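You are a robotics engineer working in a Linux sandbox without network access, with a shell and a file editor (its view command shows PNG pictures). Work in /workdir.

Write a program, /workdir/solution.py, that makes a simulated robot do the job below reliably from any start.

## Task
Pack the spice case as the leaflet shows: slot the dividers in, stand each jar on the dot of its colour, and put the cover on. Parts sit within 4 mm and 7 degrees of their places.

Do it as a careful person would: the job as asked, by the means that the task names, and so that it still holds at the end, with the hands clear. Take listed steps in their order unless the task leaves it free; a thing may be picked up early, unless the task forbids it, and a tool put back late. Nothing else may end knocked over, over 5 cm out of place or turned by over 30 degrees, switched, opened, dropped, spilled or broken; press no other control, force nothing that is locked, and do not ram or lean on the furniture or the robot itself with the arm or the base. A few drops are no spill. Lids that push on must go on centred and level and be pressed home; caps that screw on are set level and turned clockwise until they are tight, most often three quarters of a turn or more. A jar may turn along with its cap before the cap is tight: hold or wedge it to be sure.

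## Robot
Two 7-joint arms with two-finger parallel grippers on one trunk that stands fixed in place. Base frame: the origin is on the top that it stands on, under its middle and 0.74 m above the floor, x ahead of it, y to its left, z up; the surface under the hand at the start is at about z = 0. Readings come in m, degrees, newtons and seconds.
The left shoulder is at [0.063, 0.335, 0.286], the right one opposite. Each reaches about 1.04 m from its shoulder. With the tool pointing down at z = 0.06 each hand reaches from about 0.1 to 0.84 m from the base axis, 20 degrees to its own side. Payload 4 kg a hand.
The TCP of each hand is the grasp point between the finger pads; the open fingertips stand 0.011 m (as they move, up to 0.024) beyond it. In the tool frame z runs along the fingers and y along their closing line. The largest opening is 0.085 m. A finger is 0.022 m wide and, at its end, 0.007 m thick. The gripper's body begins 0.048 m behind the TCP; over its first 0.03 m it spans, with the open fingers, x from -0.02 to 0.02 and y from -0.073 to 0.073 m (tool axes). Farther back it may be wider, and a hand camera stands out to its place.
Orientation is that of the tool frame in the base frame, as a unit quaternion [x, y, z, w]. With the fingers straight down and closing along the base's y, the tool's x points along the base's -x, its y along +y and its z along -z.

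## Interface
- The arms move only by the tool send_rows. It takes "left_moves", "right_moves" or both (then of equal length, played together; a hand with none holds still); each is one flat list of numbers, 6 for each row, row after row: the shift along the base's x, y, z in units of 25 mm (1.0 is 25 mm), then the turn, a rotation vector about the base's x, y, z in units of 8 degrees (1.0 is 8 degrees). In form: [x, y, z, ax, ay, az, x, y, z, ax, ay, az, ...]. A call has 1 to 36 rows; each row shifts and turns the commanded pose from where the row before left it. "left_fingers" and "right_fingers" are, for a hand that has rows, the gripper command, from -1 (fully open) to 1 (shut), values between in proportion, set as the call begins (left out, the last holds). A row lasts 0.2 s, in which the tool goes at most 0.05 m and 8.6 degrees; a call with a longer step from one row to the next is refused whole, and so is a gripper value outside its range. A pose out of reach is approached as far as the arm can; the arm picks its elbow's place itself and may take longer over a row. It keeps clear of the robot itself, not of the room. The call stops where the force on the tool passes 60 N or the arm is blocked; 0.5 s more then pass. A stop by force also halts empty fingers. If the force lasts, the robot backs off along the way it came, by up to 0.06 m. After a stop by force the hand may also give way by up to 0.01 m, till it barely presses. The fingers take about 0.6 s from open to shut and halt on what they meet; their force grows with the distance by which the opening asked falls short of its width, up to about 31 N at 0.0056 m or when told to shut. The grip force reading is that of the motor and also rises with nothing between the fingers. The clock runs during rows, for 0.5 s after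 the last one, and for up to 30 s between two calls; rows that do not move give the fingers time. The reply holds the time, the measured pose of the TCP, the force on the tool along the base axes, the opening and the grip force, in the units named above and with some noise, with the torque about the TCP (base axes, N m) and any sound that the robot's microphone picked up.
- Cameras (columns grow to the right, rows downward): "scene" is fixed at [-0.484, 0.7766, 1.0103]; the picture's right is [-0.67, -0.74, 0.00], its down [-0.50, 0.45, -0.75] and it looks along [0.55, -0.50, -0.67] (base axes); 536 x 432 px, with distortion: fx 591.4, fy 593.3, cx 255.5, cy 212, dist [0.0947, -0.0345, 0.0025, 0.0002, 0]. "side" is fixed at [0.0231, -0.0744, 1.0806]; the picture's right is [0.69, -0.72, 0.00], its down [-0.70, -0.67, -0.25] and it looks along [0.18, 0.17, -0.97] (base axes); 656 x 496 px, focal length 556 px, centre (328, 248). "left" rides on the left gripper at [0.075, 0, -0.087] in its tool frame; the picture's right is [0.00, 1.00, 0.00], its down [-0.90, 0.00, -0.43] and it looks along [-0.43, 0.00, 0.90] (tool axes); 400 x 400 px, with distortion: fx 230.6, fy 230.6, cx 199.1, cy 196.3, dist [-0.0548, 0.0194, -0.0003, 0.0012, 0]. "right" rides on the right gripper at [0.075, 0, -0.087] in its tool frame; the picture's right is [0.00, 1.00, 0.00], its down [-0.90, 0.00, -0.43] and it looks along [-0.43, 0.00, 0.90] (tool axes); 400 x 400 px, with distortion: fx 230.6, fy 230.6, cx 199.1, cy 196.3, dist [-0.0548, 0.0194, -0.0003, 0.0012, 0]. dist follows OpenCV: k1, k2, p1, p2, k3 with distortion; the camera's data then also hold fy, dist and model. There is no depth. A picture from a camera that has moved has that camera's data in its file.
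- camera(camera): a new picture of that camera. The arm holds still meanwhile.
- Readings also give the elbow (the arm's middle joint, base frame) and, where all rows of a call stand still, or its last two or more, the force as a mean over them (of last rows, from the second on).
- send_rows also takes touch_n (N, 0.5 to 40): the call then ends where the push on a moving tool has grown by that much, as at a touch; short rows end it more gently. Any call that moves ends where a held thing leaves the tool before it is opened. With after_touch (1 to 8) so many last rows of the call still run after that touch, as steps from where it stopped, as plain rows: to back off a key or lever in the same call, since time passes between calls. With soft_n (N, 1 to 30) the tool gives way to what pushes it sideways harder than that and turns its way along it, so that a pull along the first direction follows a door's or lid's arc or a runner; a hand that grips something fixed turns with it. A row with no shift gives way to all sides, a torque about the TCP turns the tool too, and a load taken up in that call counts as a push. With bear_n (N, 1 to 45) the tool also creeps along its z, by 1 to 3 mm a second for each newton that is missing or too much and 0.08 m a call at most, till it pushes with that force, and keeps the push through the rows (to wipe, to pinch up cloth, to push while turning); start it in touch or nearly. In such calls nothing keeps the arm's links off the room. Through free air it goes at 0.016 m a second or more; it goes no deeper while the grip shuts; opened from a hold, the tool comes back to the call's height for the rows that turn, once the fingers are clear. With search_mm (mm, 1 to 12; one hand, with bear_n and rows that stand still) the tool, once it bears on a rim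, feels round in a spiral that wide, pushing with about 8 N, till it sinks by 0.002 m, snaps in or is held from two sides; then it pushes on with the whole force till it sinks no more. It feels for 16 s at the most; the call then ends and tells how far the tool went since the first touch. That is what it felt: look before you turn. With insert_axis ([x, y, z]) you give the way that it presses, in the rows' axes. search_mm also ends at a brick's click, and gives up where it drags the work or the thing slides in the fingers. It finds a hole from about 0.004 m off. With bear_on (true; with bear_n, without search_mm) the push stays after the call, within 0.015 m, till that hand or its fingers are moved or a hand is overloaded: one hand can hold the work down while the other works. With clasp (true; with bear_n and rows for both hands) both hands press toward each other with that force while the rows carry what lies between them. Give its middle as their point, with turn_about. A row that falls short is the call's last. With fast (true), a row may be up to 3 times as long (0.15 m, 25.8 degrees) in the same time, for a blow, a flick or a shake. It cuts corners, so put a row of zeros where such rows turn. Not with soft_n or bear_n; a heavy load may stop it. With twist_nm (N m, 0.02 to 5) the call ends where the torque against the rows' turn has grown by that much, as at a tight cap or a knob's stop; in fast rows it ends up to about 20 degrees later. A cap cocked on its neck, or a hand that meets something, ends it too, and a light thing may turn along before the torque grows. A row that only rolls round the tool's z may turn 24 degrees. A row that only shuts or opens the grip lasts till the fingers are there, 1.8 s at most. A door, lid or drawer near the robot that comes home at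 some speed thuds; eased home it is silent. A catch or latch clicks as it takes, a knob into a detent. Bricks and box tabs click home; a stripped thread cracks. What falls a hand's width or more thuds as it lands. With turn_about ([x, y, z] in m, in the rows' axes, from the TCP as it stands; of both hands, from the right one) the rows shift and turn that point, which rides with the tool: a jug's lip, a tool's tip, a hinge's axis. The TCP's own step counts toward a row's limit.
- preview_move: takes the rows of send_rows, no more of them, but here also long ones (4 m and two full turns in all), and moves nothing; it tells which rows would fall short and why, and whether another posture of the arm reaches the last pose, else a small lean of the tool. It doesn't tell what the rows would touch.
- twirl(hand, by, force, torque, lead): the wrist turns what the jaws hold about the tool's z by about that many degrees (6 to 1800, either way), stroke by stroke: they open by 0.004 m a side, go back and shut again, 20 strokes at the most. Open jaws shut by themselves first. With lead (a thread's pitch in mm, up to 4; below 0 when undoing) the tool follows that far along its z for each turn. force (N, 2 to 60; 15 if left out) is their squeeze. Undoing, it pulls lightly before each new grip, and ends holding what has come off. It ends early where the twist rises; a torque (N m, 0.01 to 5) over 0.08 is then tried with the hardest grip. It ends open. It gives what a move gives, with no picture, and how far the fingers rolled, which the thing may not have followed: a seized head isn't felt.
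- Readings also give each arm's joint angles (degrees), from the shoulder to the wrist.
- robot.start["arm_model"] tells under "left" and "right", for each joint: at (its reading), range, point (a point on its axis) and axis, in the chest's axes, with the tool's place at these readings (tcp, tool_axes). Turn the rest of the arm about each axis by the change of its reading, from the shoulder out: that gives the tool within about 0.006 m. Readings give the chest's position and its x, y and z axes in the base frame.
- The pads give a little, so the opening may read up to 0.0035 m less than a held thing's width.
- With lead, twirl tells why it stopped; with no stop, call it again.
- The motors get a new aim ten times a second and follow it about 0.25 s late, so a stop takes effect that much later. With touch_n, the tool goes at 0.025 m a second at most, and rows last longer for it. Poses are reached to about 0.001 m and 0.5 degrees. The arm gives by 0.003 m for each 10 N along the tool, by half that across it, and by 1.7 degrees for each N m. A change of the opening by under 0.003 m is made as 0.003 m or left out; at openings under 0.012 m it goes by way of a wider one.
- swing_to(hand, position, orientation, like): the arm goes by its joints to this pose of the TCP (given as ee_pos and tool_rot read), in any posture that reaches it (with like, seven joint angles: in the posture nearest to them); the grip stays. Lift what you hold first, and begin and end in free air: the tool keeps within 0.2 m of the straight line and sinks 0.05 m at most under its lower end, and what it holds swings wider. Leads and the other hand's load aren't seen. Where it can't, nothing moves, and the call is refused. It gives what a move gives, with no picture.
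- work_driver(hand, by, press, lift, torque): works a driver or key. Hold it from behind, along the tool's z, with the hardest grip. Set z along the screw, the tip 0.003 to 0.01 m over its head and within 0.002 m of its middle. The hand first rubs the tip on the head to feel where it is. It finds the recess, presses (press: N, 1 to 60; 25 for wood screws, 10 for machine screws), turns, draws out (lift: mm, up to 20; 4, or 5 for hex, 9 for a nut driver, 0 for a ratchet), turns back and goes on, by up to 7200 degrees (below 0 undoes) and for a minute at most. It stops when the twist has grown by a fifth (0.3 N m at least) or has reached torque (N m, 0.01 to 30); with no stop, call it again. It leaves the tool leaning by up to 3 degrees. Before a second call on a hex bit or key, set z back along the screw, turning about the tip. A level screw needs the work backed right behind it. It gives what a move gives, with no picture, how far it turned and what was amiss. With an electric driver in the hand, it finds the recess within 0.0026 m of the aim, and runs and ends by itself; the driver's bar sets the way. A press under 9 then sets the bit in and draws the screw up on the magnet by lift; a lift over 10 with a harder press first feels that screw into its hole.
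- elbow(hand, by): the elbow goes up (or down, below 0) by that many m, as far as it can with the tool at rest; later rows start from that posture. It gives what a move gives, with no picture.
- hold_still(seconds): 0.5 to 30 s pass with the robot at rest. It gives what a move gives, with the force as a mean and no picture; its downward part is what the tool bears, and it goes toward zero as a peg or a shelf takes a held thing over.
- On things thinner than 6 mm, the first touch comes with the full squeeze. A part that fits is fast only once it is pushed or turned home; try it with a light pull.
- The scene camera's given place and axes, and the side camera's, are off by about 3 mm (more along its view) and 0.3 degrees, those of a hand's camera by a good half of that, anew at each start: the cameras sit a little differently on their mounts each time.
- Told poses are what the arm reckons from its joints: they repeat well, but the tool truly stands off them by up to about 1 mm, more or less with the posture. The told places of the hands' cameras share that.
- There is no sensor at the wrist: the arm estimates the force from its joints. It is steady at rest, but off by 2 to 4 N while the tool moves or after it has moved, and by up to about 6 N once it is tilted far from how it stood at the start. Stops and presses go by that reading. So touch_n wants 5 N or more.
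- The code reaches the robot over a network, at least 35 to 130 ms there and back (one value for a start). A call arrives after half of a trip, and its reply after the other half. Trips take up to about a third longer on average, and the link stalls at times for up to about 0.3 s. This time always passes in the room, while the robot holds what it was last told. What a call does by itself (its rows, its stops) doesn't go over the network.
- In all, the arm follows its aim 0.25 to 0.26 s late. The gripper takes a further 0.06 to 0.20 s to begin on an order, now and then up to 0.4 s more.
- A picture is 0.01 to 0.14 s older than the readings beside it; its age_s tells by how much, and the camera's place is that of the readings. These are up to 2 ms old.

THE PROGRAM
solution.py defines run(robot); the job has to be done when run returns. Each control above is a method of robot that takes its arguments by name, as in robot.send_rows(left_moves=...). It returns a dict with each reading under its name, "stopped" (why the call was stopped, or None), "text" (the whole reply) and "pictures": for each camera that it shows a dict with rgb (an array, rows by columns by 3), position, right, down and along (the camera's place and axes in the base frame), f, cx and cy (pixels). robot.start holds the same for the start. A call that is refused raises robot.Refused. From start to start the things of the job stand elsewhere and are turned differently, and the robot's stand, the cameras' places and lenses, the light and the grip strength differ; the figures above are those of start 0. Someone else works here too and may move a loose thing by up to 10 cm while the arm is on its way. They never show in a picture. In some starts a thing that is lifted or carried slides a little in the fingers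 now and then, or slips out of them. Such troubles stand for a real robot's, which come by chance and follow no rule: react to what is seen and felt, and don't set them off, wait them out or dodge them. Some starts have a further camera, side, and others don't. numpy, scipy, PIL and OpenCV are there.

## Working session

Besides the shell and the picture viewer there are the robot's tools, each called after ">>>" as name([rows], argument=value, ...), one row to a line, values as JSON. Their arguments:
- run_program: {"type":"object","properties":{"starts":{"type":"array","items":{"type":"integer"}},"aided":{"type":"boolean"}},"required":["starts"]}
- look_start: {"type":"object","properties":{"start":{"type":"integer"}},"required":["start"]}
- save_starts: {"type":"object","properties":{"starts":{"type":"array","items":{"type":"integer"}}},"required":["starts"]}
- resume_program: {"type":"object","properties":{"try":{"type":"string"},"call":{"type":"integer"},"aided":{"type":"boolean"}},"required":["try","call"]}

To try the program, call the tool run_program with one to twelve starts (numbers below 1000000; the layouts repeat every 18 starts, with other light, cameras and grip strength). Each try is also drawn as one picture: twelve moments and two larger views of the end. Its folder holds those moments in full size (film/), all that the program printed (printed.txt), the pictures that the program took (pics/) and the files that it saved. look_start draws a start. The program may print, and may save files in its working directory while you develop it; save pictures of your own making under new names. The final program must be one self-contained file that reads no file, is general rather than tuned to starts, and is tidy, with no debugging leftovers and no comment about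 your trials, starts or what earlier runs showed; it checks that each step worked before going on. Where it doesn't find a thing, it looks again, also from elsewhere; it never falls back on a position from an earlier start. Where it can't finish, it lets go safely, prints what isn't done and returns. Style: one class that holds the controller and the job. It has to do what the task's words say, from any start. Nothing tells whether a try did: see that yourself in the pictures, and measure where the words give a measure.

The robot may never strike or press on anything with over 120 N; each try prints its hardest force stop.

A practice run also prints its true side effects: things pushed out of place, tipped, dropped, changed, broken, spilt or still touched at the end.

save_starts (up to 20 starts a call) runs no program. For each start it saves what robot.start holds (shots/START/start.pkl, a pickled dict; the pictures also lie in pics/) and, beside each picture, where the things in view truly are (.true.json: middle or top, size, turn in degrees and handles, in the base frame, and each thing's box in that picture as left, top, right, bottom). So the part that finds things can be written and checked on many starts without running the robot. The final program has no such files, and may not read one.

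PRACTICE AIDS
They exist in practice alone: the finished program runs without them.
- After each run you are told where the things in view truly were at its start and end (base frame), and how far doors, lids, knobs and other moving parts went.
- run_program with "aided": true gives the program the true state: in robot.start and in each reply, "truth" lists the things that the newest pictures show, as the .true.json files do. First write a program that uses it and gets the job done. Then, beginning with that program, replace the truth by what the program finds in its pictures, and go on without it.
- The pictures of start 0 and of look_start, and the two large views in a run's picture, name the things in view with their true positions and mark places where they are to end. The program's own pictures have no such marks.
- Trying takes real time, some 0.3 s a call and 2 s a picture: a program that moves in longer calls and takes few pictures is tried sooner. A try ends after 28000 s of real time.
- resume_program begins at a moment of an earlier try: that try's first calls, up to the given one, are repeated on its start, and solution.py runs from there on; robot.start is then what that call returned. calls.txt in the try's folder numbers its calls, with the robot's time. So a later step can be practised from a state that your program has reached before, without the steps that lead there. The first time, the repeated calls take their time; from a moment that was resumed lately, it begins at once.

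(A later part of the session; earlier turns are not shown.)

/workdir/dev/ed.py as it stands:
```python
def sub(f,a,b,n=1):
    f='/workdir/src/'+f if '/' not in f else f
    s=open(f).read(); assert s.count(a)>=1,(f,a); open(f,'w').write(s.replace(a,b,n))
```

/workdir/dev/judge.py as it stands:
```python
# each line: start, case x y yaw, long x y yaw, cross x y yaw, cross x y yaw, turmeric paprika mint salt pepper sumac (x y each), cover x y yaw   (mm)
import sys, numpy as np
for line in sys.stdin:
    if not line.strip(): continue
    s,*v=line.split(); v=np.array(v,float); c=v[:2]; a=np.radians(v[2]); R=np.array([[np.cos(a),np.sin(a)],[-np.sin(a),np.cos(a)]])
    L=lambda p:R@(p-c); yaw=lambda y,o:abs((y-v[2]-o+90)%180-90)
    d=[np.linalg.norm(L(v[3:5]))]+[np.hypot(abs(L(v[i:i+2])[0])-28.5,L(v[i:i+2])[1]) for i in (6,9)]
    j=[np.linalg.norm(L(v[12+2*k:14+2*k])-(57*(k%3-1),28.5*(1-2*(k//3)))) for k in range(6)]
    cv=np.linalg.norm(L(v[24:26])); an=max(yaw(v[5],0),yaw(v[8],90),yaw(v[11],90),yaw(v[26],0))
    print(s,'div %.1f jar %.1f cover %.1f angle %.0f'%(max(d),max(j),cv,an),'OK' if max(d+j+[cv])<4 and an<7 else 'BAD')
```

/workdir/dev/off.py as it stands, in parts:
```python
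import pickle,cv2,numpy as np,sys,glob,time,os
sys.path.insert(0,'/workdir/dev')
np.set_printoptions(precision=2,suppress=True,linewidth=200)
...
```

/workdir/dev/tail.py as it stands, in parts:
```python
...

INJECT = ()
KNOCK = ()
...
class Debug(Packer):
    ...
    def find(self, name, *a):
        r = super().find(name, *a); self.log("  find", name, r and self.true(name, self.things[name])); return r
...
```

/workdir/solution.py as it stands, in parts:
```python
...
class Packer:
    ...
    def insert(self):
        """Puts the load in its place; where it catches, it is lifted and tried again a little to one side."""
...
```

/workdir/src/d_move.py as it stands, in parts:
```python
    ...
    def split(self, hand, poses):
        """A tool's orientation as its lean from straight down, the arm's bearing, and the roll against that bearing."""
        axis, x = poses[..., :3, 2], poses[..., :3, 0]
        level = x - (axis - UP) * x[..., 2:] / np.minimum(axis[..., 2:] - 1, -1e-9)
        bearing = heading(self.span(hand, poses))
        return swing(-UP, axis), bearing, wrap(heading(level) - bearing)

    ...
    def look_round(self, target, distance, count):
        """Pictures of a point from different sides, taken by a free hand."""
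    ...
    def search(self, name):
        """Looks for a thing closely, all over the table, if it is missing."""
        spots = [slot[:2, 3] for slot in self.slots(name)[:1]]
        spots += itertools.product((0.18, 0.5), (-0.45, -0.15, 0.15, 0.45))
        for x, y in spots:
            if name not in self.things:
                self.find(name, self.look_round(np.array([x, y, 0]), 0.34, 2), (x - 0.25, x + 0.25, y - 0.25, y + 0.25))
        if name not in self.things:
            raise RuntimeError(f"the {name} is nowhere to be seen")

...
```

>>> run_program(starts=[3612,3613,3614,3615,3616,3617], aided=false)

```text
start 3612: the program ran to its end; ended at 715 s after 413 calls; force stops 0; side effects: none; picture: runs/026_start3612/film.png
truly, at the start (base frame, m): spice case middle [0.303, 0.034, 0.025], turned 5.0 degrees; long divider middle [0.316, 0.317, 0.031], turned -90.0 degrees; cross divider middle [0.246, 0.385, 0.031], turned -90.0 degrees; cross divider middle [0.246, 0.249, 0.031], turned -90.0 degrees; turmeric jar middle [0.471, -0.425, 0.04], turned 176.0 degrees; paprika jar middle [0.219, -0.482, 0.035], turned 54.0 degrees; mint jar middle [0.401, -0.11, 0.039], turned -3.0 degrees; salt jar middle [0.28, -0.246, 0.044], turned 23.0 degrees; pepper jar middle [0.262, -0.101, 0.035], turned 91.0 degrees; sumac jar middle [0.087, -0.065, 0.035], turned -7.0 degrees; spice case cover middle [0.466, 0.367, 0.047], turned 0.0 degrees; spice case leaflet middle [0.605, 0.02, 0.133], turned -90.0 degrees; jar board middle [0.345, -0.27, 0.005], turned -90.0 degrees; divider board middle [0.351, 0.317, 0.013], turned -90.0 degrees
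truly, at the end (base frame, m): spice case middle [0.304, 0.034, 0.025], turned 5.0 degrees; long divider middle [0.303, 0.034, 0.026], turned -175.0 degrees; cross divider middle [0.332, 0.036, 0.026], turned -85.0 degrees; cross divider middle [0.275, 0.032, 0.026], turned -85.0 degrees; turmeric jar middle [0.244, 0.058, 0.039], turned -89.0 degrees; paprika jar middle [0.301, 0.062, 0.039], turned -36.0 degrees; mint jar middle [0.358, 0.068, 0.039], turned 47.0 degrees; salt jar middle [0.248, 0.0, 0.039], turned 73.0 degrees; pepper jar middle [0.306, 0.007, 0.039], turned 96.0 degrees; sumac jar middle [0.362, 0.011, 0.039], turned -62.0 degrees; spice case cover middle [0.304, 0.034, 0.065], turned 5.0 degrees; divider board middle [0.351, 0.317, 0.013], turned -90.0 degrees; jar board middle [0.345, -0.27, 0.005], turned -90.0 degrees; teal t-shirt middle [0.363, 0.604, 0.04], its own corners (two of the hem, then the upper outer ends) [[0.424, 0.63, 0.005], [0.373, 0.583, 0.005], [0.257, 0.616, 0.005], [0.339, 0.644, 0.005]], the middle of its top edge [0.348, 0.623, 0.083], 17% lying open; clothes basket middle [0.345, 0.592, 0.045], turned -90.0 degrees
The case is packed.

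start 3613: the program ran to its end; ended at 715 s after 406 calls; force stops 0; side effects: none; picture: runs/026_start3613/film.png
truly, at the start (base frame, m): spice case middle [0.327, 0.107, 0.025], turned -166.0 degrees; long divider middle [0.314, 0.375, 0.031], turned -91.0 degrees; cross divider middle [0.245, 0.444, 0.031], turned -91.0 degrees; cross divider middle [0.243, 0.308, 0.031], turned -91.0 degrees; turmeric jar middle [0.325, -0.094, 0.044], turned -74.0 degrees; paprika jar middle [0.476, -0.419, 0.035], turned 167.0 degrees; mint jar middle [0.1, -0.021, 0.035], turned -33.0 degrees; salt jar middle [0.453, -0.31, 0.044], turned -125.0 degrees; pepper jar middle [0.636, -0.188, 0.035], turned 108.0 degrees; sumac jar middle [0.279, -0.319, 0.044], turned 113.0 degrees; spice case cover middle [0.417, 0.373, 0.047], turned -91.0 degrees; divider board middle [0.349, 0.374, 0.013], turned -91.0 degrees; teal t-shirt middle [0.364, 0.654, 0.04], its own corners (two of the hem, then the upper outer ends) [[0.424, 0.68, 0.005], [0.373, 0.633, 0.005], [0.257, 0.666, 0.005], [0.339, 0.694, 0.005]], the middle of its top edge [0.348, 0.673, 0.083], 17% lying open; spice case leaflet middle [0.605, 0.07, 0.133], turned -90.0 degrees; clothes basket middle [0.345, 0.642, 0.045], turned -90.0 degrees; jar board middle [0.345, -0.22, 0.005], turned -90.0 degrees
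truly, at the end (base frame, m): spice case middle [0.328, 0.106, 0.025], turned -166.0 degrees; long divider middle [0.328, 0.107, 0.026], turned -166.0 degrees; cross divider middle [0.3, 0.1, 0.026], turned 104.0 degrees; cross divider middle [0.355, 0.114, 0.026], turned -76.0 degrees; turmeric jar middle [0.389, 0.092, 0.039], turned -60.0 degrees; paprika jar middle [0.334, 0.079, 0.039], turned -135.0 degrees; mint jar middle [0.279, 0.065, 0.039], turned -50.0 degrees; salt jar middle [0.377, 0.147, 0.039], turned -67.0 degrees; pepper jar middle [0.319, 0.135, 0.039], turned 151.0 degrees; sumac jar middle [0.267, 0.121, 0.039], turned -171.0 degrees; spice case cover middle [0.328, 0.106, 0.065], turned -166.0 degrees; divider board middle [0.348, 0.374, 0.013], turned -91.0 degrees; jar board middle [0.345, -0.22, 0.005], turned -90.0 degrees; teal t-shirt middle [0.364, 0.654, 0.04], its own corners (two of the hem, then the upper outer ends) [[0.424, 0.68, 0.005], [0.373, 0.633, 0.005], [0.257, 0.666, 0.005], [0.339, 0.694, 0.005]], the middle of its top edge [0.348, 0.673, 0.083], 17% lying open; clothes basket middle [0.345, 0.642, 0.045], turned -90.0 degrees; spice case leaflet middle [0.605, 0.07, 0.133], turned -90.0 degrees
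The case is packed.

start 3614: the program ran to its end; ended at 561 s after 346 calls; force stops 0; side effects: none; picture: runs/026_start3614/film.png
truly, at the start (base frame, m): spice case middle [0.364, -0.051, 0.025], turned -172.0 degrees; long divider middle [0.301, 0.223, 0.031], turned -89.0 degrees; cross divider middle [0.23, 0.289, 0.031], turned -89.0 degrees; cross divider middle [0.233, 0.153, 0.031], turned -89.0 degrees; turmeric jar middle [0.272, -0.191, 0.035], turned -174.0 degrees; paprika jar middle [0.289, -0.533, 0.044], turned -40.0 degrees; mint jar middle [0.246, -0.365, 0.044], turned 86.0 degrees; salt jar middle [0.412, -0.515, 0.044], turned 67.0 degrees; pepper jar middle [0.363, -0.293, 0.044], turned -144.0 degrees; sumac jar middle [0.205, -0.534, 0.044], turned 173.0 degrees; spice case cover middle [0.487, 0.267, 0.046], turned -16.0 degrees; spice case leaflet middle [0.604, -0.081, 0.133], turned -90.0 degrees; divider board middle [0.336, 0.224, 0.013], turned -89.0 degrees; jar board middle [0.337, -0.407, 0.005], turned -91.0 degrees
truly, at the end (base frame, m): spice case middle [0.365, -0.053, 0.025], turned -172.0 degrees; long divider middle [0.365, -0.053, 0.026], turned -172.0 degrees; cross divider middle [0.336, -0.057, 0.026], turned -82.0 degrees; cross divider middle [0.393, -0.048, 0.026], turned -82.0 degrees; turmeric jar middle [0.425, -0.072, 0.039], turned 179.0 degrees; paprika jar middle [0.369, -0.081, 0.039], turned 43.0 degrees; mint jar middle [0.312, -0.089, 0.039], turned 139.0 degrees; salt jar middle [0.416, -0.016, 0.039], turned 135.0 degrees; pepper jar middle [0.361, -0.024, 0.039], turned -106.0 degrees; spice case cover middle [0.365, -0.053, 0.065], turned 8.0 degrees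; teal t-shirt middle [0.364, 0.504, 0.04], its own corners (two of the hem, then the upper outer ends) [[0.424, 0.53, 0.005], [0.373, 0.483, 0.005], [0.257, 0.516, 0.005], [0.339, 0.544, 0.005]], the middle of its top edge [0.348, 0.523, 0.083], 17% lying open; jar board middle [0.337, -0.407, 0.005], turned -91.0 degrees; clothes basket middle [0.345, 0.492, 0.045], turned -90.0 degrees; divider board middle [0.335, 0.224, 0.013], turned -89.0 degrees; spice case leaflet middle [0.604, -0.081, 0.133], turned -90.0 degrees
The case is packed.

start 3615: the program ran to its end; ended at 607 s after 356 calls; force stops 0; side effects: none; picture: runs/026_start3615/film.png
truly, at the start (base frame, m): spice case middle [0.309, -0.037, 0.025], turned 90.0 degrees; long divider middle [0.312, 0.25, 0.031], turned -91.0 degrees; cross divider middle [0.243, 0.318, 0.031], turned -91.0 degrees; cross divider middle [0.242, 0.182, 0.031], turned -91.0 degrees; turmeric jar middle [0.333, -0.408, 0.044], turned 147.0 degrees; paprika jar middle [0.194, -0.422, 0.044], turned -153.0 degrees; mint jar middle [0.492, -0.379, 0.04], turned -143.0 degrees; salt jar middle [0.423, -0.458, 0.044], turned 12.0 degrees; pepper jar middle [0.209, -0.204, 0.044], turned -63.0 degrees; sumac jar middle [0.214, -0.291, 0.044], turned 90.0 degrees; spice case cover middle [0.469, 0.292, 0.047], turned -164.0 degrees; spice case leaflet middle [0.605, -0.03, 0.133], turned -90.0 degrees; jar board middle [0.333, -0.326, 0.005], turned -91.0 degrees; divider board middle [0.347, 0.249, 0.013], turned -91.0 degrees
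truly, at the end (base frame, m): spice case middle [0.308, -0.036, 0.025], turned 90.0 degrees; long divider middle [0.307, -0.036, 0.026], turned -90.0 degrees; cross divider middle [0.307, -0.008, 0.026], turned 180.0 degrees; cross divider middle [0.308, -0.065, 0.026], turned -180.0 degrees; turmeric jar middle [0.279, -0.094, 0.039], turned -152.0 degrees; paprika jar middle [0.279, -0.036, 0.039], turned -63.0 degrees; mint jar middle [0.279, 0.02, 0.039], turned -84.0 degrees; salt jar middle [0.335, -0.095, 0.039], turned 71.0 degrees; pepper jar middle [0.336, -0.036, 0.039], turned -62.0 degrees; sumac jar middle [0.336, 0.02, 0.039], turned 120.0 degrees; spice case cover middle [0.308, -0.037, 0.065], turned 91.0 degrees; jar board middle [0.333, -0.326, 0.005], turned -91.0 degrees; divider board middle [0.347, 0.249, 0.013], turned -90.0 degrees; teal t-shirt middle [0.364, 0.554, 0.04], its own corners (two of the hem, then the upper outer ends) [[0.424, 0.58, 0.005], [0.373, 0.533, 0.005], [0.257, 0.566, 0.005], [0.339, 0.594, 0.005]], the middle of its top edge [0.348, 0.573, 0.083], 17% lying open; clothes basket middle [0.345, 0.542, 0.045], turned -90.0 degrees
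The case is packed.

start 3616: the program ran to its end; ended at 786 s after 429 calls; force stops 0; side effects: none; picture: runs/026_start3616/film.png
truly, at the start (base frame, m): spice case middle [0.341, -0.084, 0.025], turned -86.0 degrees; long divider middle [0.301, 0.26, 0.031], turned -85.0 degrees; cross divider middle [0.226, 0.322, 0.031], turned -85.0 degrees; cross divider middle [0.237, 0.187, 0.031], turned -85.0 degrees; turmeric jar middle [0.206, -0.483, 0.044], turned -23.0 degrees; paprika jar middle [0.09, 0.025, 0.035], turned -14.0 degrees; mint jar middle [0.143, -0.396, 0.025], turned 88.0 degrees; salt jar middle [0.459, -0.277, 0.044], turned -91.0 degrees; pepper jar middle [0.443, -0.366, 0.044], turned -174.0 degrees; sumac jar middle [0.015, -0.095, 0.035], turned 153.0 degrees; spice case cover middle [0.454, 0.306, 0.047], turned -77.0 degrees; spice case leaflet middle [0.605, -0.03, 0.133], turned -90.0 degrees; jar board middle [0.337, -0.364, 0.005], turned -90.0 degrees; divider board middle [0.336, 0.263, 0.013], turned -85.0 degrees
truly, at the end (base frame, m): spice case middle [0.341, -0.085, 0.025], turned -86.0 degrees; long divider middle [0.342, -0.085, 0.026], turned -86.0 degrees; cross divider middle [0.339, -0.057, 0.026], turned -176.0 degrees; cross divider middle [0.343, -0.114, 0.026], turned -176.0 degrees; turmeric jar middle [0.366, -0.026, 0.039], turned 41.0 degrees; paprika jar middle [0.37, -0.084, 0.039], turned -9.0 degrees; mint jar middle [0.375, -0.14, 0.039], turned 173.0 degrees; salt jar middle [0.308, -0.031, 0.039], turned -58.0 degrees; pepper jar middle [0.313, -0.087, 0.039], turned -127.0 degrees; sumac jar middle [0.316, -0.145, 0.039], turned 67.0 degrees; spice case cover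 middle [0.341, -0.085, 0.065], turned -86.0 degrees; jar board middle [0.337, -0.364, 0.005], turned -90.0 degrees; divider board middle [0.336, 0.263, 0.013], turned -85.0 degrees; teal t-shirt middle [0.363, 0.554, 0.04], its own corners (two of the hem, then the upper outer ends) [[0.424, 0.58, 0.005], [0.373, 0.533, 0.005], [0.257, 0.566, 0.005], [0.339, 0.594, 0.005]], the middle of its top edge [0.348, 0.573, 0.083], 17% lying open; clothes basket middle [0.345, 0.542, 0.045], turned -90.0 degrees
The case is packed.

start 3617: the program ran to its end; ended at 630 s after 355 calls; force stops 0; side effects: none; picture: runs/026_start3617/film.png
truly, at the start (base frame, m): spice case middle [0.306, -0.009, 0.025], turned -95.0 degrees; long divider middle [0.307, 0.312, 0.031], turned -88.0 degrees; cross divider middle [0.235, 0.378, 0.031], turned -88.0 degrees; cross divider middle [0.239, 0.242, 0.031], turned -88.0 degrees; turmeric jar middle [0.187, -0.135, 0.04], turned -87.0 degrees; paprika jar middle [0.405, -0.28, 0.044], turned 30.0 degrees; mint jar middle [0.153, -0.334, 0.041], turned 122.0 degrees; salt jar middle [0.345, -0.419, 0.044], turned 35.0 degrees; pepper jar middle [0.286, -0.182, 0.044], turned 74.0 degrees; sumac jar middle [0.357, -0.158, 0.044], turned -84.0 degrees; spice case cover middle [0.408, 0.342, 0.047], turned -89.0 degrees; spice case leaflet middle [0.604, 0.044, 0.133], turned -89.0 degrees; jar board middle [0.308, -0.291, 0.005], turned -91.0 degrees; divider board middle [0.342, 0.313, 0.013], turned -88.0 degrees
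truly, at the end (base frame, m): spice case middle [0.306, -0.009, 0.025], turned -95.0 degrees; long divider middle [0.306, -0.009, 0.026], turned -95.0 degrees; cross divider middle [0.308, 0.019, 0.026], turned 175.0 degrees; cross divider middle [0.303, -0.038, 0.026], turned 175.0 degrees; turmeric jar middle [0.338, 0.045, 0.039], turned -107.0 degrees; paprika jar middle [0.334, -0.011, 0.039], turned 71.0 degrees; mint jar middle [0.329, -0.069, 0.039], turned 59.0 degrees; salt jar middle [0.283, 0.05, 0.039], turned 105.0 degrees; pepper jar middle [0.278, -0.006, 0.039], turned 69.0 degrees; sumac jar middle [0.273, -0.064, 0.039], turned -88.0 degrees; spice case cover middle [0.306, -0.009, 0.065], turned -95.0 degrees; divider board middle [0.34, 0.314, 0.013], turned -88.0 degrees; jar board middle [0.308, -0.291, 0.005], turned -91.0 degrees; teal t-shirt middle [0.364, 0.604, 0.04], its own corners (two of the hem, then the upper outer ends) [[0.424, 0.63, 0.005], [0.373, 0.583, 0.005], [0.257, 0.616, 0.005], [0.339, 0.644, 0.005]], the middle of its top edge [0.348, 0.623, 0.083], 17% lying open; clothes basket middle [0.345, 0.592, 0.045], turned -90.0 degrees
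The case is packed.
```

```bash
cd /workdir; python dev/judge.py <<'E'
3612 304 34 5 303 34 -175 332 36 -85 275 32 -85 244 58 301 62 358 68 248 0 306 7 362 11 304 34 5
3613 328 106 -166 328 107 -166 300 100 104 355 114 -76 389 92 334 79 279 65 377 147 319 135 267 121 328 106 -166
3614 365 -53 -172 365 -53 -172 336 -57 -82 393 -48 -82 425 -72 369 -81 312 -89 416 -16 361 -24 305 -33 365 -53 8
3615 308 -36 90 307 -36 -90 307 -8 180 308 -65 -180 279 -94 279 -36 279 20 335 -95 336 -36 336 20 308 -37 91
3616 341 -85 -86 342 -85 -86 339 -57 -176 343 -114 -176 366 -26 370 -84 375 -140 308 -31 313 -87 316 -145 341 -85 -86
3617 306 -9 -95 306 -9 -95 308 19 175 303 -38 175 338 45 334 -11 329 -69 283 50 278 -6 273 -64 306 -9 -95
E
echo "(3614: sumac entered as nominal, to be checked in pictures)"; for d in runs/026_*; do echo $d $(grep -c hold_still $d/calls.txt); done; ls runs/026_start3614/pics | grep png | tail -18 | tr '\n' ' '
python - <<'E'
import glob,cv2,numpy as np
f=sorted(glob.glob('/workdir/runs/026_start3614/pics/*.png'))
f=[x for x in f if 'left' in x or 'right' in x][-14:]
pick=[f[i] for i in (0,1,2,3,6,7,12,13)]
ims=[]
for x in pick:
    im=cv2.imread(x)[::-1,::-1].copy(); cv2.putText(im,x.split('/')[-1],(5,20),0,0.6,(0,0,255),2); ims.append(im)
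cv2.imwrite('/workdir/view/v.png',np.vstack([np.hstack(ims[:4]),np.hstack(ims[4:])]))
E
```

```text
3612 div 1.0 jar 1.8 cover 0.0 angle 0 OK
3613 div 1.3 jar 2.5 cover 0.0 angle 0 OK
3614 div 1.1 jar 1.7 cover 0.0 angle 0 OK
3615 div 1.1 jar 2.5 cover 1.0 angle 1 OK
3616 div 1.0 jar 1.6 cover 0.0 angle 0 OK
3617 div 0.8 jar 1.4 cover 0.0 angle 0 OK
(3614: sumac entered as nominal, to be checked in pictures)
runs/026_start3612 1
runs/026_start3613 1
runs/026_start3614 0
runs/026_start3615 0
runs/026_start3616 1
runs/026_start3617 0
319_right.png 321_right.png 334_right.png 335_left.png 340_right.png 341_left.png 345_right.png 346_left.png 351_left.png 354_left.png 367_left.png 368_right.png 373_left.png 374_right.png 376_left.png 377_right.png 382_left.png 383_right.png 
```

View /workdir/view/v.png

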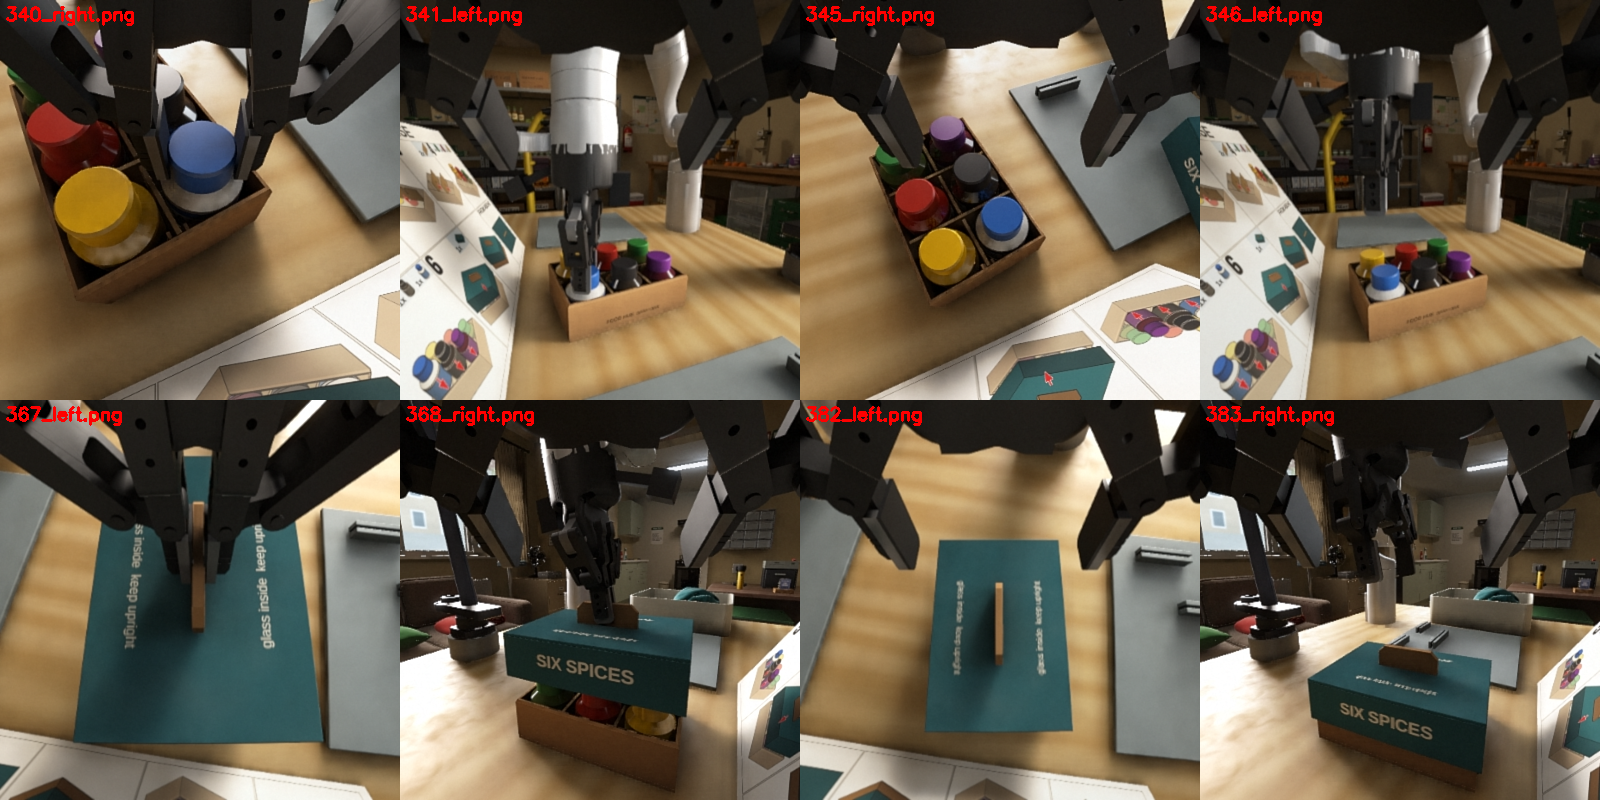

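```bash
cd /workdir; cp solution.py dev/final_18of18.py; cp -r src src_v7; python - <<'E'
import sys; sys.path.insert(0,'/workdir/dev')
from ed import sub
sub('d_move.py','''            if name not in self.things:
                self.find(name, self.look_round(np.array([x, y, 0]), 0.34, 2), (x - 0.25, x + 0.25, y - 0.25, y + 0.25))''','''            if name not in self.things and (pictures := self.look_round(np.array([x, y, 0]), 0.34, 2)):
                self.find(name, pictures, (x - 0.25, x + 0.25, y - 0.25, y + 0.25))''')
sub('/workdir/dev/tail.py','INJECT = ()','INJECT = ("mint", "pepper", "sumac", "cover")')
E
dev/build.sh
```

```text
1944 solution.py
```

>>> run_program(starts=[181,184,186,190,193,196], aided=true)

```text
start 181: the program ran to its end; ended at 823 s after 466 calls; force stops 0; side effects: none; picture: runs/027_start181/film.png
truly, at the start (base frame, m): spice case middle [0.347, -0.073, 0.025], turned -119.0 degrees; long divider middle [0.306, 0.225, 0.031], turned -91.0 degrees; cross divider middle [0.238, 0.294, 0.031], turned -91.0 degrees; cross divider middle [0.235, 0.158, 0.031], turned -91.0 degrees; turmeric jar middle [0.139, -0.151, 0.035], turned 105.0 degrees; paprika jar middle [0.27, -0.314, 0.044], turned 51.0 degrees; mint jar middle [0.374, -0.571, 0.035], turned 136.0 degrees; salt jar middle [0.161, -0.518, 0.035], turned -169.0 degrees; pepper jar middle [0.345, -0.467, 0.044], turned -12.0 degrees; sumac jar middle [0.154, -0.448, 0.025], turned 96.0 degrees; spice case cover middle [0.454, 0.234, 0.047], turned -175.0 degrees; spice case leaflet middle [0.605, -0.08, 0.133], turned -90.0 degrees; divider board middle [0.341, 0.224, 0.013], turned -91.0 degrees; jar board middle [0.345, -0.37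, 0.005], turned -90.0 degrees
truly, at the end (base frame, m): spice case middle [0.347, -0.073, 0.025], turned -119.0 degrees; long divider middle [0.347, -0.073, 0.026], turned -119.0 degrees; cross divider middle [0.361, -0.048, 0.026], turned 150.0 degrees; cross divider middle [0.332, -0.098, 0.026], turned -29.0 degrees; turmeric jar middle [0.399, -0.038, 0.039], turned 76.0 degrees; paprika jar middle [0.371, -0.087, 0.039], turned 97.0 degrees; mint jar middle [0.343, -0.136, 0.039], turned -170.0 degrees; salt jar middle [0.349, -0.01, 0.039], turned -94.0 degrees; pepper jar middle [0.323, -0.059, 0.039], turned -108.0 degrees; sumac jar middle [0.139, -0.343, 0.025], turned 170.0 degrees; spice case cover middle [0.453, 0.234, 0.047], turned -175.0 degrees; jar board middle [0.345, -0.37, 0.005], turned -90.0 degrees; teal t-shirt middle [0.363, 0.504, 0.04], its own corners (two of the hem, then the upper outer ends) [[0.424, 0.53, 0.005], [0.373, 0.483, 0.005], [0.257, 0.516, 0.005], [0.339, 0.544, 0.005]], the middle of its top edge [0.348, 0.523, 0.083], 17% lying open; clothes basket middle [0.345, 0.492, 0.045], turned -90.0 degrees; divider board middle [0.34, 0.224, 0.013], turned -91.0 degrees; spice case leaflet middle [0.605, -0.08, 0.133], turned -90.0 degrees
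Stopped: no hand can take the sumac. Not packed: sumac, cover.

start 184: the program ran to its end; ended at 986 s after 536 calls; force stops 0; side effects: none; picture: runs/027_start184/film.png
truly, at the start (base frame, m): spice case middle [0.36, -0.1, 0.025], turned -95.0 degrees; long divider middle [0.308, 0.217, 0.031], turned -87.0 degrees; cross divider middle [0.235, 0.282, 0.031], turned -87.0 degrees; cross divider middle [0.241, 0.146, 0.031], turned -87.0 degrees; turmeric jar middle [0.298, -0.483, 0.044], turned 24.0 degrees; paprika jar middle [0.196, -0.401, 0.044], turned -11.0 degrees; mint jar middle [0.438, -0.564, 0.039], turned -135.0 degrees; salt jar middle [0.118, -0.176, 0.035], turned 131.0 degrees; pepper jar middle [0.342, -0.304, 0.044], turned 176.0 degrees; sumac jar middle [0.583, -0.376, 0.035], turned 48.0 degrees; spice case cover middle [0.487, 0.263, 0.046], turned 4.0 degrees; spice case leaflet middle [0.605, -0.08, 0.133], turned -90.0 degrees; jar board middle [0.332, -0.389, 0.005], turned -97.0 degrees; divider board middle [0.343, 0.219, 0.013], turned -87.0 degrees
truly, at the end (base frame, m): spice case middle [0.361, -0.1, 0.025], turned -95.0 degrees; long divider middle [0.36, -0.101, 0.026], turned -95.0 degrees; cross divider middle [0.358, -0.129, 0.026], turned 175.0 degrees; cross divider middle [0.363, -0.072, 0.026], turned -5.0 degrees; turmeric jar middle [0.394, -0.046, 0.039], turned 94.0 degrees; paprika jar middle [0.389, -0.103, 0.039], turned 29.0 degrees; mint jar middle [0.386, -0.158, 0.039], turned 160.0 degrees; salt jar middle [0.338, -0.041, 0.039], turned 156.0 degrees; pepper jar middle [0.332, -0.098, 0.039], turned -46.0 degrees; sumac jar middle [0.288, -0.218, 0.025],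 turned 40.0 degrees; spice case cover middle [0.486, 0.263, 0.046], turned 4.0 degrees; teal t-shirt middle [0.364, 0.504, 0.04], its own corners (two of the hem, then the upper outer ends) [[0.424, 0.53, 0.005], [0.373, 0.483, 0.005], [0.257, 0.516, 0.005], [0.339, 0.544, 0.005]], the middle of its top edge [0.348, 0.523, 0.083], 17% lying open; jar board middle [0.332, -0.389, 0.005], turned -97.0 degrees; clothes basket middle [0.345, 0.492, 0.045], turned -90.0 degrees; divider board middle [0.342, 0.219, 0.013], turned -87.0 degrees; spice case leaflet middle [0.605, -0.08, 0.133], turned -90.0 degrees
Stopped: no hand can take the sumac. Not packed: sumac, cover.

start 186: the program ran to its end; ended at 971 s after 521 calls; force stops 0; side effects: none; picture: runs/027_start186/film.png
truly, at the start (base frame, m): spice case middle [0.378, 0.054, 0.025], turned -153.0 degrees; long divider middle [0.312, 0.305, 0.031], turned -88.0 degrees; cross divider middle [0.24, 0.37, 0.031], turned -88.0 degrees; cross divider middle [0.245, 0.234, 0.031], turned -88.0 degrees; turmeric jar middle [0.324, -0.408, 0.04], turned -75.0 degrees; paprika jar middle [0.386, -0.09, 0.039], turned -153.0 degrees; mint jar middle [0.274, -0.066, 0.025], turned 10.0 degrees; salt jar middle [0.437, -0.22, 0.044], turned -80.0 degrees; pepper jar middle [0.497, -0.292, 0.039], turned -47.0 degrees; sumac jar middle [0.199, -0.059, 0.035], turned -17.0 degrees; spice case cover middle [0.496, 0.359, 0.046], turned 154.0 degrees; spice case leaflet middle [0.605, 0.02, 0.133], turned -90.0 degrees; divider board middle [0.347, 0.306, 0.013], turned -88.0 degrees; jar board middle [0.33, -0.254, 0.005], turned -86.0 degrees
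truly, at the end (base frame, m): spice case middle [0.38, 0.054, 0.025], turned -152.0 degrees; long divider middle [0.38, 0.054, 0.026], turned -152.0 degrees; cross divider middle [0.405, 0.068, 0.026], turned -62.0 degrees; cross divider middle [0.356, 0.041, 0.026], turned -63.0 degrees; turmeric jar middle [0.444, 0.056, 0.039], turned -3.0 degrees; paprika jar middle [0.393, 0.028, 0.039], turned -110.0 degrees; mint jar middle [0.343, 0.002, 0.039], turned -13.0 degrees; salt jar middle [0.418, 0.106, 0.039], turned -52.0 degrees; pepper jar middle [0.368, 0.08, 0.039], turned -4.0 degrees; sumac jar middle [0.316, 0.05, 0.039], turned -17.0 degrees; spice case cover middle [0.381, 0.054, 0.065], turned 28.0 degrees; divider board middle [0.347, 0.306, 0.013], turned -88.0 degrees; jar board middle [0.33, -0.254, 0.005], turned -86.0 degrees; teal t-shirt middle [0.364, 0.604, 0.04], its own corners (two of the hem, then the upper outer ends) [[0.424, 0.63, 0.005], [0.373, 0.583, 0.005], [0.257, 0.616, 0.005], [0.339, 0.644, 0.005]], the middle of its top edge [0.348, 0.623, 0.083], 17% lying open; clothes basket middle [0.345, 0.592, 0.045], turned -90.0 degrees
The case is packed.

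start 190: the program ran to its end; ended at 1036 s after 596 calls; force stops 0; side effects: none; picture: runs/027_start190/film.png
truly, at the start (base frame, m): spice case middle [0.297, -0.005, 0.025], turned 165.0 degrees; long divider middle [0.308, 0.311, 0.031], turned -94.0 degrees; cross divider middle [0.243, 0.384, 0.031], turned -94.0 degrees; cross divider middle [0.233, 0.248, 0.031], turned -94.0 degrees; turmeric jar middle [0.375, -0.437, 0.035], turned -77.0 degrees; paprika jar middle [0.239, -0.453, 0.035], turned -48.0 degrees; mint jar middle [0.444, 0.091, 0.035], turned -2.0 degrees; salt jar middle [0.124, -0.053, 0.035], turned -47.0 degrees; pepper jar middle [0.091, 0.094, 0.035], turned 156.0 degrees; sumac jar middle [0.258, -0.195, 0.044], turned 151.0 degrees; spice case cover middle [0.411, 0.303, 0.047], turned -94.0 degrees; spice case leaflet middle [0.605, 0.02, 0.133], turned -90.0 degrees; divider board middle [0.343, 0.308, 0.013], turned -94.0 degrees; jar board middle [0.329, -0.26, 0.005], turned -90.0 degrees; teal t-shirt middle [0.364, 0.604, 0.04], its own corners (two of the hem, then the upper outer ends) [[0.424, 0.63, 0.005], [0.373, 0.583, 0.005], [0.257, 0.616, 0.005], [0.339, 0.644, 0.005]], the middle of its top edge [0.348, 0.623, 0.083], 17% lying open; clothes basket middle [0.345, 0.592, 0.045], turned -90.0 degrees
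truly, at the end (base frame, m): spice case middle [0.297, -0.006, 0.025], turned 165.0 degrees; long divider middle [0.297, -0.006, 0.026], turned 164.0 degrees; cross divider middle [0.325, -0.013, 0.026], turned -106.0 degrees; cross divider middle [0.27, 0.002, 0.026], turned -105.0 degrees; turmeric jar middle [0.345, -0.049, 0.039], turned -17.0 degrees; paprika jar middle [0.289, -0.033, 0.039], turned -18.0 degrees; mint jar middle [0.235, -0.017, 0.039], turned -30.0 degrees; salt jar middle [0.359, 0.006, 0.039], turned -62.0 degrees; pepper jar middle [0.305, 0.023, 0.039], turned -35.0 degrees; sumac jar middle [0.25, 0.037, 0.039], turned -178.0 degrees; spice case cover middle [0.297, -0.007, 0.065], turned 164.0 degrees; divider board middle [0.342, 0.308, 0.013], turned -94.0 degrees; jar board middle [0.329, -0.26, 0.005], turned -90.0 degrees; teal t-shirt middle [0.364, 0.604, 0.04], its own corners (two of the hem, then the upper outer ends) [[0.424, 0.63, 0.005], [0.373, 0.583, 0.005], [0.257, 0.616, 0.005], [0.339, 0.644, 0.005]], the middle of its top edge [0.348, 0.623, 0.083], 17% lying open; clothes basket middle [0.345, 0.592, 0.045], turned -90.0 degrees
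The case is packed.

start 193: the program ran to its end; ended at 1162 s after 609 calls; force stops 0; side effects: none; picture: runs/027_start193/film.png
truly, at the start (base frame, m): spice case middle [0.327, 0.107, 0.025], turned -166.0 degrees; long divider middle [0.314, 0.375, 0.031], turned -91.0 degrees; cross divider middle [0.245, 0.444, 0.031], turned -91.0 degrees; cross divider middle [0.243, 0.308, 0.031], turned -91.0 degrees; turmeric jar middle [0.325, -0.094, 0.044], turned -74.0 degrees; paprika jar middle [0.476, -0.419, 0.035], turned 167.0 degrees; mint jar middle [0.1, -0.021, 0.035], turned -33.0 degrees; salt jar middle [0.453, -0.31, 0.044], turned -125.0 degrees; pepper jar middle [0.636, -0.188, 0.035], turned 108.0 degrees; sumac jar middle [0.279, -0.319, 0.044], turned 113.0 degrees; spice case cover middle [0.417, 0.373, 0.047], turned -91.0 degrees; divider board middle [0.349, 0.374, 0.013], turned -91.0 degrees; spice case leaflet middle [0.605, 0.07, 0.133], turned -90.0 degrees; teal t-shirt middle [0.364, 0.654, 0.04], its own corners (two of the hem, then the upper outer ends) [[0.424, 0.68, 0.005], [0.373, 0.633, 0.005], [0.257, 0.666, 0.005], [0.339, 0.694, 0.005]], the middle of its top edge [0.348, 0.673, 0.083], 17% lying open; clothes basket middle [0.345, 0.642, 0.045], turned -90.0 degrees; jar board middle [0.345, -0.22, 0.005], turned -90.0 degrees
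truly, at the end (base frame, m): spice case middle [0.327, 0.104, 0.025], turned -165.0 degrees; long divider middle [0.326, 0.103, 0.026], turned -165.0 degrees; cross divider middle [0.354, 0.111, 0.026], turned 105.0 degrees; cross divider middle [0.298, 0.096, 0.026], turned -69.0 degrees; turmeric jar middle [0.39, 0.092, 0.039], turned -59.0 degrees; paprika jar middle [0.335, 0.077, 0.039], turned -133.0 degrees; mint jar middle [0.278, 0.059, 0.039], turned 8.0 degrees; salt jar middle [0.374, 0.147, 0.039], turned -80.0 degrees; pepper jar middle [0.319, 0.131, 0.039], turned 154.0 degrees; sumac jar middle [0.262, 0.118, 0.039], turned -178.0 degrees; spice case cover middle [0.327, 0.103, 0.065], turned -165.0 degrees; divider board middle [0.348, 0.374, 0.013], turned -91.0 degrees; jar board middle [0.345, -0.22, 0.005], turned -90.0 degrees; teal t-shirt middle [0.364, 0.654, 0.04], its own corners (two of the hem, then the upper outer ends) [[0.424, 0.68, 0.005], [0.373, 0.633, 0.005], [0.257, 0.666, 0.005], [0.339, 0.694, 0.005]], the middle of its top edge [0.348, 0.673, 0.083], 17% lying open; clothes basket middle [0.345, 0.642, 0.045], turned -90.0 degrees; spice case leaflet middle [0.605, 0.07, 0.133], turned -90.0 degrees
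The case is packed.

start 196: the program ran to its end; ended at 1054 s after 573 calls; force stops 0; side effects: none; picture: runs/027_start196/film.png
truly, at the start (base frame, m): spice case middle [0.341, -0.084, 0.025], turned -86.0 degrees; long divider middle [0.301, 0.26, 0.031], turned -85.0 degrees; cross divider middle [0.226, 0.322, 0.031], turned -85.0 degrees; cross divider middle [0.237, 0.187, 0.031], turned -85.0 degrees; turmeric jar middle [0.206, -0.483, 0.044], turned -23.0 degrees; paprika jar middle [0.09, 0.025, 0.035], turned -14.0 degrees; mint jar middle [0.143, -0.396, 0.025], turned 88.0 degrees; salt jar middle [0.459, -0.277, 0.044], turned -91.0 degrees; pepper jar middle [0.443, -0.366, 0.044], turned -174.0 degrees; sumac jar middle [0.015, -0.095, 0.035], turned 153.0 degrees; spice case cover middle [0.454, 0.306, 0.047], turned -77.0 degrees; spice case leaflet middle [0.605, -0.03, 0.133], turned -90.0 degrees; jar board middle [0.337, -0.364, 0.005], turned -90.0 degrees; divider board middle [0.336, 0.263, 0.013], turned -85.0 degrees
truly, at the end (base frame, m): spice case middle [0.341, -0.085, 0.025], turned -86.0 degrees; long divider middle [0.341, -0.085, 0.026], turned -86.0 degrees; cross divider middle [0.339, -0.057, 0.026], turned -176.0 degrees; cross divider middle [0.343, -0.113, 0.026], turned -176.0 degrees; paprika jar middle [0.369, -0.083, 0.039], turned -10.0 degrees; mint jar middle [0.373, -0.14, 0.039], turned -89.0 degrees; salt jar middle [0.309, -0.029, 0.039], turned -42.0 degrees; pepper jar middle [0.312, -0.087, 0.039], turned -127.0 degrees; sumac jar middle [0.318, -0.144, 0.039], turned 111.0 degrees; spice case cover middle [0.341, -0.084, 0.065], turned -86.0 degrees; jar board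 middle [0.337, -0.364, 0.005], turned -90.0 degrees; divider board middle [0.336, 0.263, 0.013], turned -85.0 degrees; teal t-shirt middle [0.363, 0.554, 0.04], its own corners (two of the hem, then the upper outer ends) [[0.424, 0.58, 0.005], [0.373, 0.533, 0.005], [0.257, 0.566, 0.005], [0.339, 0.594, 0.005]], the middle of its top edge [0.348, 0.573, 0.083], 17% lying open; clothes basket middle [0.345, 0.542, 0.045], turned -90.0 degrees
The case is packed.
```

```bash
cd /workdir; for s in 181 184; do echo == $s; grep -v '    refine\|    fit\|swing\|watch\|lower 0 7 OK\|misfit\|take True' runs/027_start$s/log.txt | tail -14 | cut -c1-170; done; echo == 193; grep -E "INJECT|ASKEW|SQUARE|SETDOWN|NO PLAN|END|  truth" runs/027_start193/log.txt | cut -c1-150; cat dev/t44.py
```

```text
== 181
415  730   find sumac (0.140 -0.343 0.025 t91 y-100) err [0.7 0.2 0.1] tilt 90 yaw +0.0
415  730   truth sumac jar [0.139, -0.343, 0.025] 90 170.0
415  730   handover False
415  730 NO PLAN sumac 24
415  730 NO PLAN sumac False
415  730 NO PLAN pepper 24
416  730 PLAN pepper right cost 0.62 lean 0/0 roll 67/67 w 0.050 goal False 10.5s
428  760 HANDOVER pepper
448  794   handover True
465  816 NO PLAN sumac 24
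465  816 NO PLAN sumac False
465  816 NO PLAN sumac 72
465  816 NO PLAN sumac False
466  823 END ['long divider', 'paprika', 'turmeric', 'mint', 'salt', 'first cross divider', 'second cross divider', 'pepper'] real 868 cpu 144 MB 477 pics 129
== 184
445  810 REVIEW sumac [ 0.35 -0.18  0.13]
479  878   find sumac (0.288 -0.217 0.027 t90 y-57) err [-0.1  0.8  2. ] tilt 89 yaw +0.0
479  878   truth sumac jar [0.288, -0.218, 0.025] 89 40.0
479  878 NO PLAN sumac 24
479  878 NO PLAN sumac False
479  878 NO PLAN pepper 24
480  878 PLAN pepper right cost 0.58 lean 0/0 roll -82/-82 w 0.050 goal False 11.0s
493  911 HANDOVER pepper
515  950   handover True
533  975 NO PLAN sumac 24
533  975 NO PLAN sumac False
533  975 NO PLAN sumac 72
533  975 NO PLAN sumac False
536  986 END ['long divider', 'turmeric', 'paprika', 'mint', 'salt', 'first cross divider', 'second cross divider', 'pepper'] real 990 cpu 161 MB 537 pics 148
== 193
185  356   truth mint jar [0.103, -0.022, 0.035] 0 -33.0
231  462 INJECT mint 8 9 [0.28 0.06 0.18]
272  537 ASKEW second cross divider 5.0 (0.300 0.096 0.026 t0 y-70) err [-0.2 -0.7 -0.1] tilt 2 yaw +0.2
272  537   truth mint jar [0.278, 0.059, 0.039] 0 8.0
272  537 SQUARE second cross divider 22 ('left', array([325.,  66.,  67.]), array([-8., -2., -0.]))
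315  632 ASKEW second cross divider 2.1 (0.300 0.096 0.026 t0 y-73) err [-0.2 -0.7  0.3] tilt 1 yaw +0.2
315  632   truth cross divider [0.354, 0.112, 0.026] 0 105.0
315  632   truth cross divider [0.3, 0.097, 0.026] 1 -73.0
359  720 INJECT sumac 16 16 [0.27 0.12 0.16]
399  793   truth sumac jar [0.262, 0.119, 0.039] 0 -178.0
444  880 INJECT pepper 22 26 [0.32 0.13 0.28]
484  952 ASKEW second cross divider 5.8 (0.299 0.096 0.026 t0 y-69) err [1.4 0.3 0.3] tilt 0 yaw -0.2
484  952   truth pepper jar [0.315, 0.128, 0.039] 0 154.0
484  952 SQUARE second cross divider 0 []
516 1010 SQUARE second cross divider 0 []
532 1033 INJECT cover 4 13 [0.4  0.32 0.18]
573 1104 ASKEW second cross divider 5.7 (0.299 0.096 0.026 t0 y-69) err [1.3 0.3 0.2] tilt 0 yaw -0.4
573 1104   truth spice case cover [0.398, 0.319, 0.047] 0 -106.0
573 1104 SQUARE second cross divider 0 []
609 1162 END ['long divider', 'turmeric', 'mint', 'paprika', 'sumac', 'salt', 'pepper', 'first cross divider', 'second cross divider', 'cover'] real 1
from off import *
sh=pickle.load(open('/workdir/runs/021_start132/shots.pkl','rb')); P=blank(); q=dev(P,sh[85]); restore(P,q)
P.fences=[(shift(0.3,s*(0.56+0.22),0.5),(0.6,0.2,0.5)) for s in (1,-1)]
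print(P.tool['left'], P.elbow)
P.in_reach=lambda *a:True; P.follow=lambda h,p:print('GO',p[-1][:3,3]) or True
w=P.way
def way(h,g):
    r=w(h,g); print('way',g[:3,3],g[:3,2],bool(r)); return r
P.way=way
P.watch(P.best_place())
```

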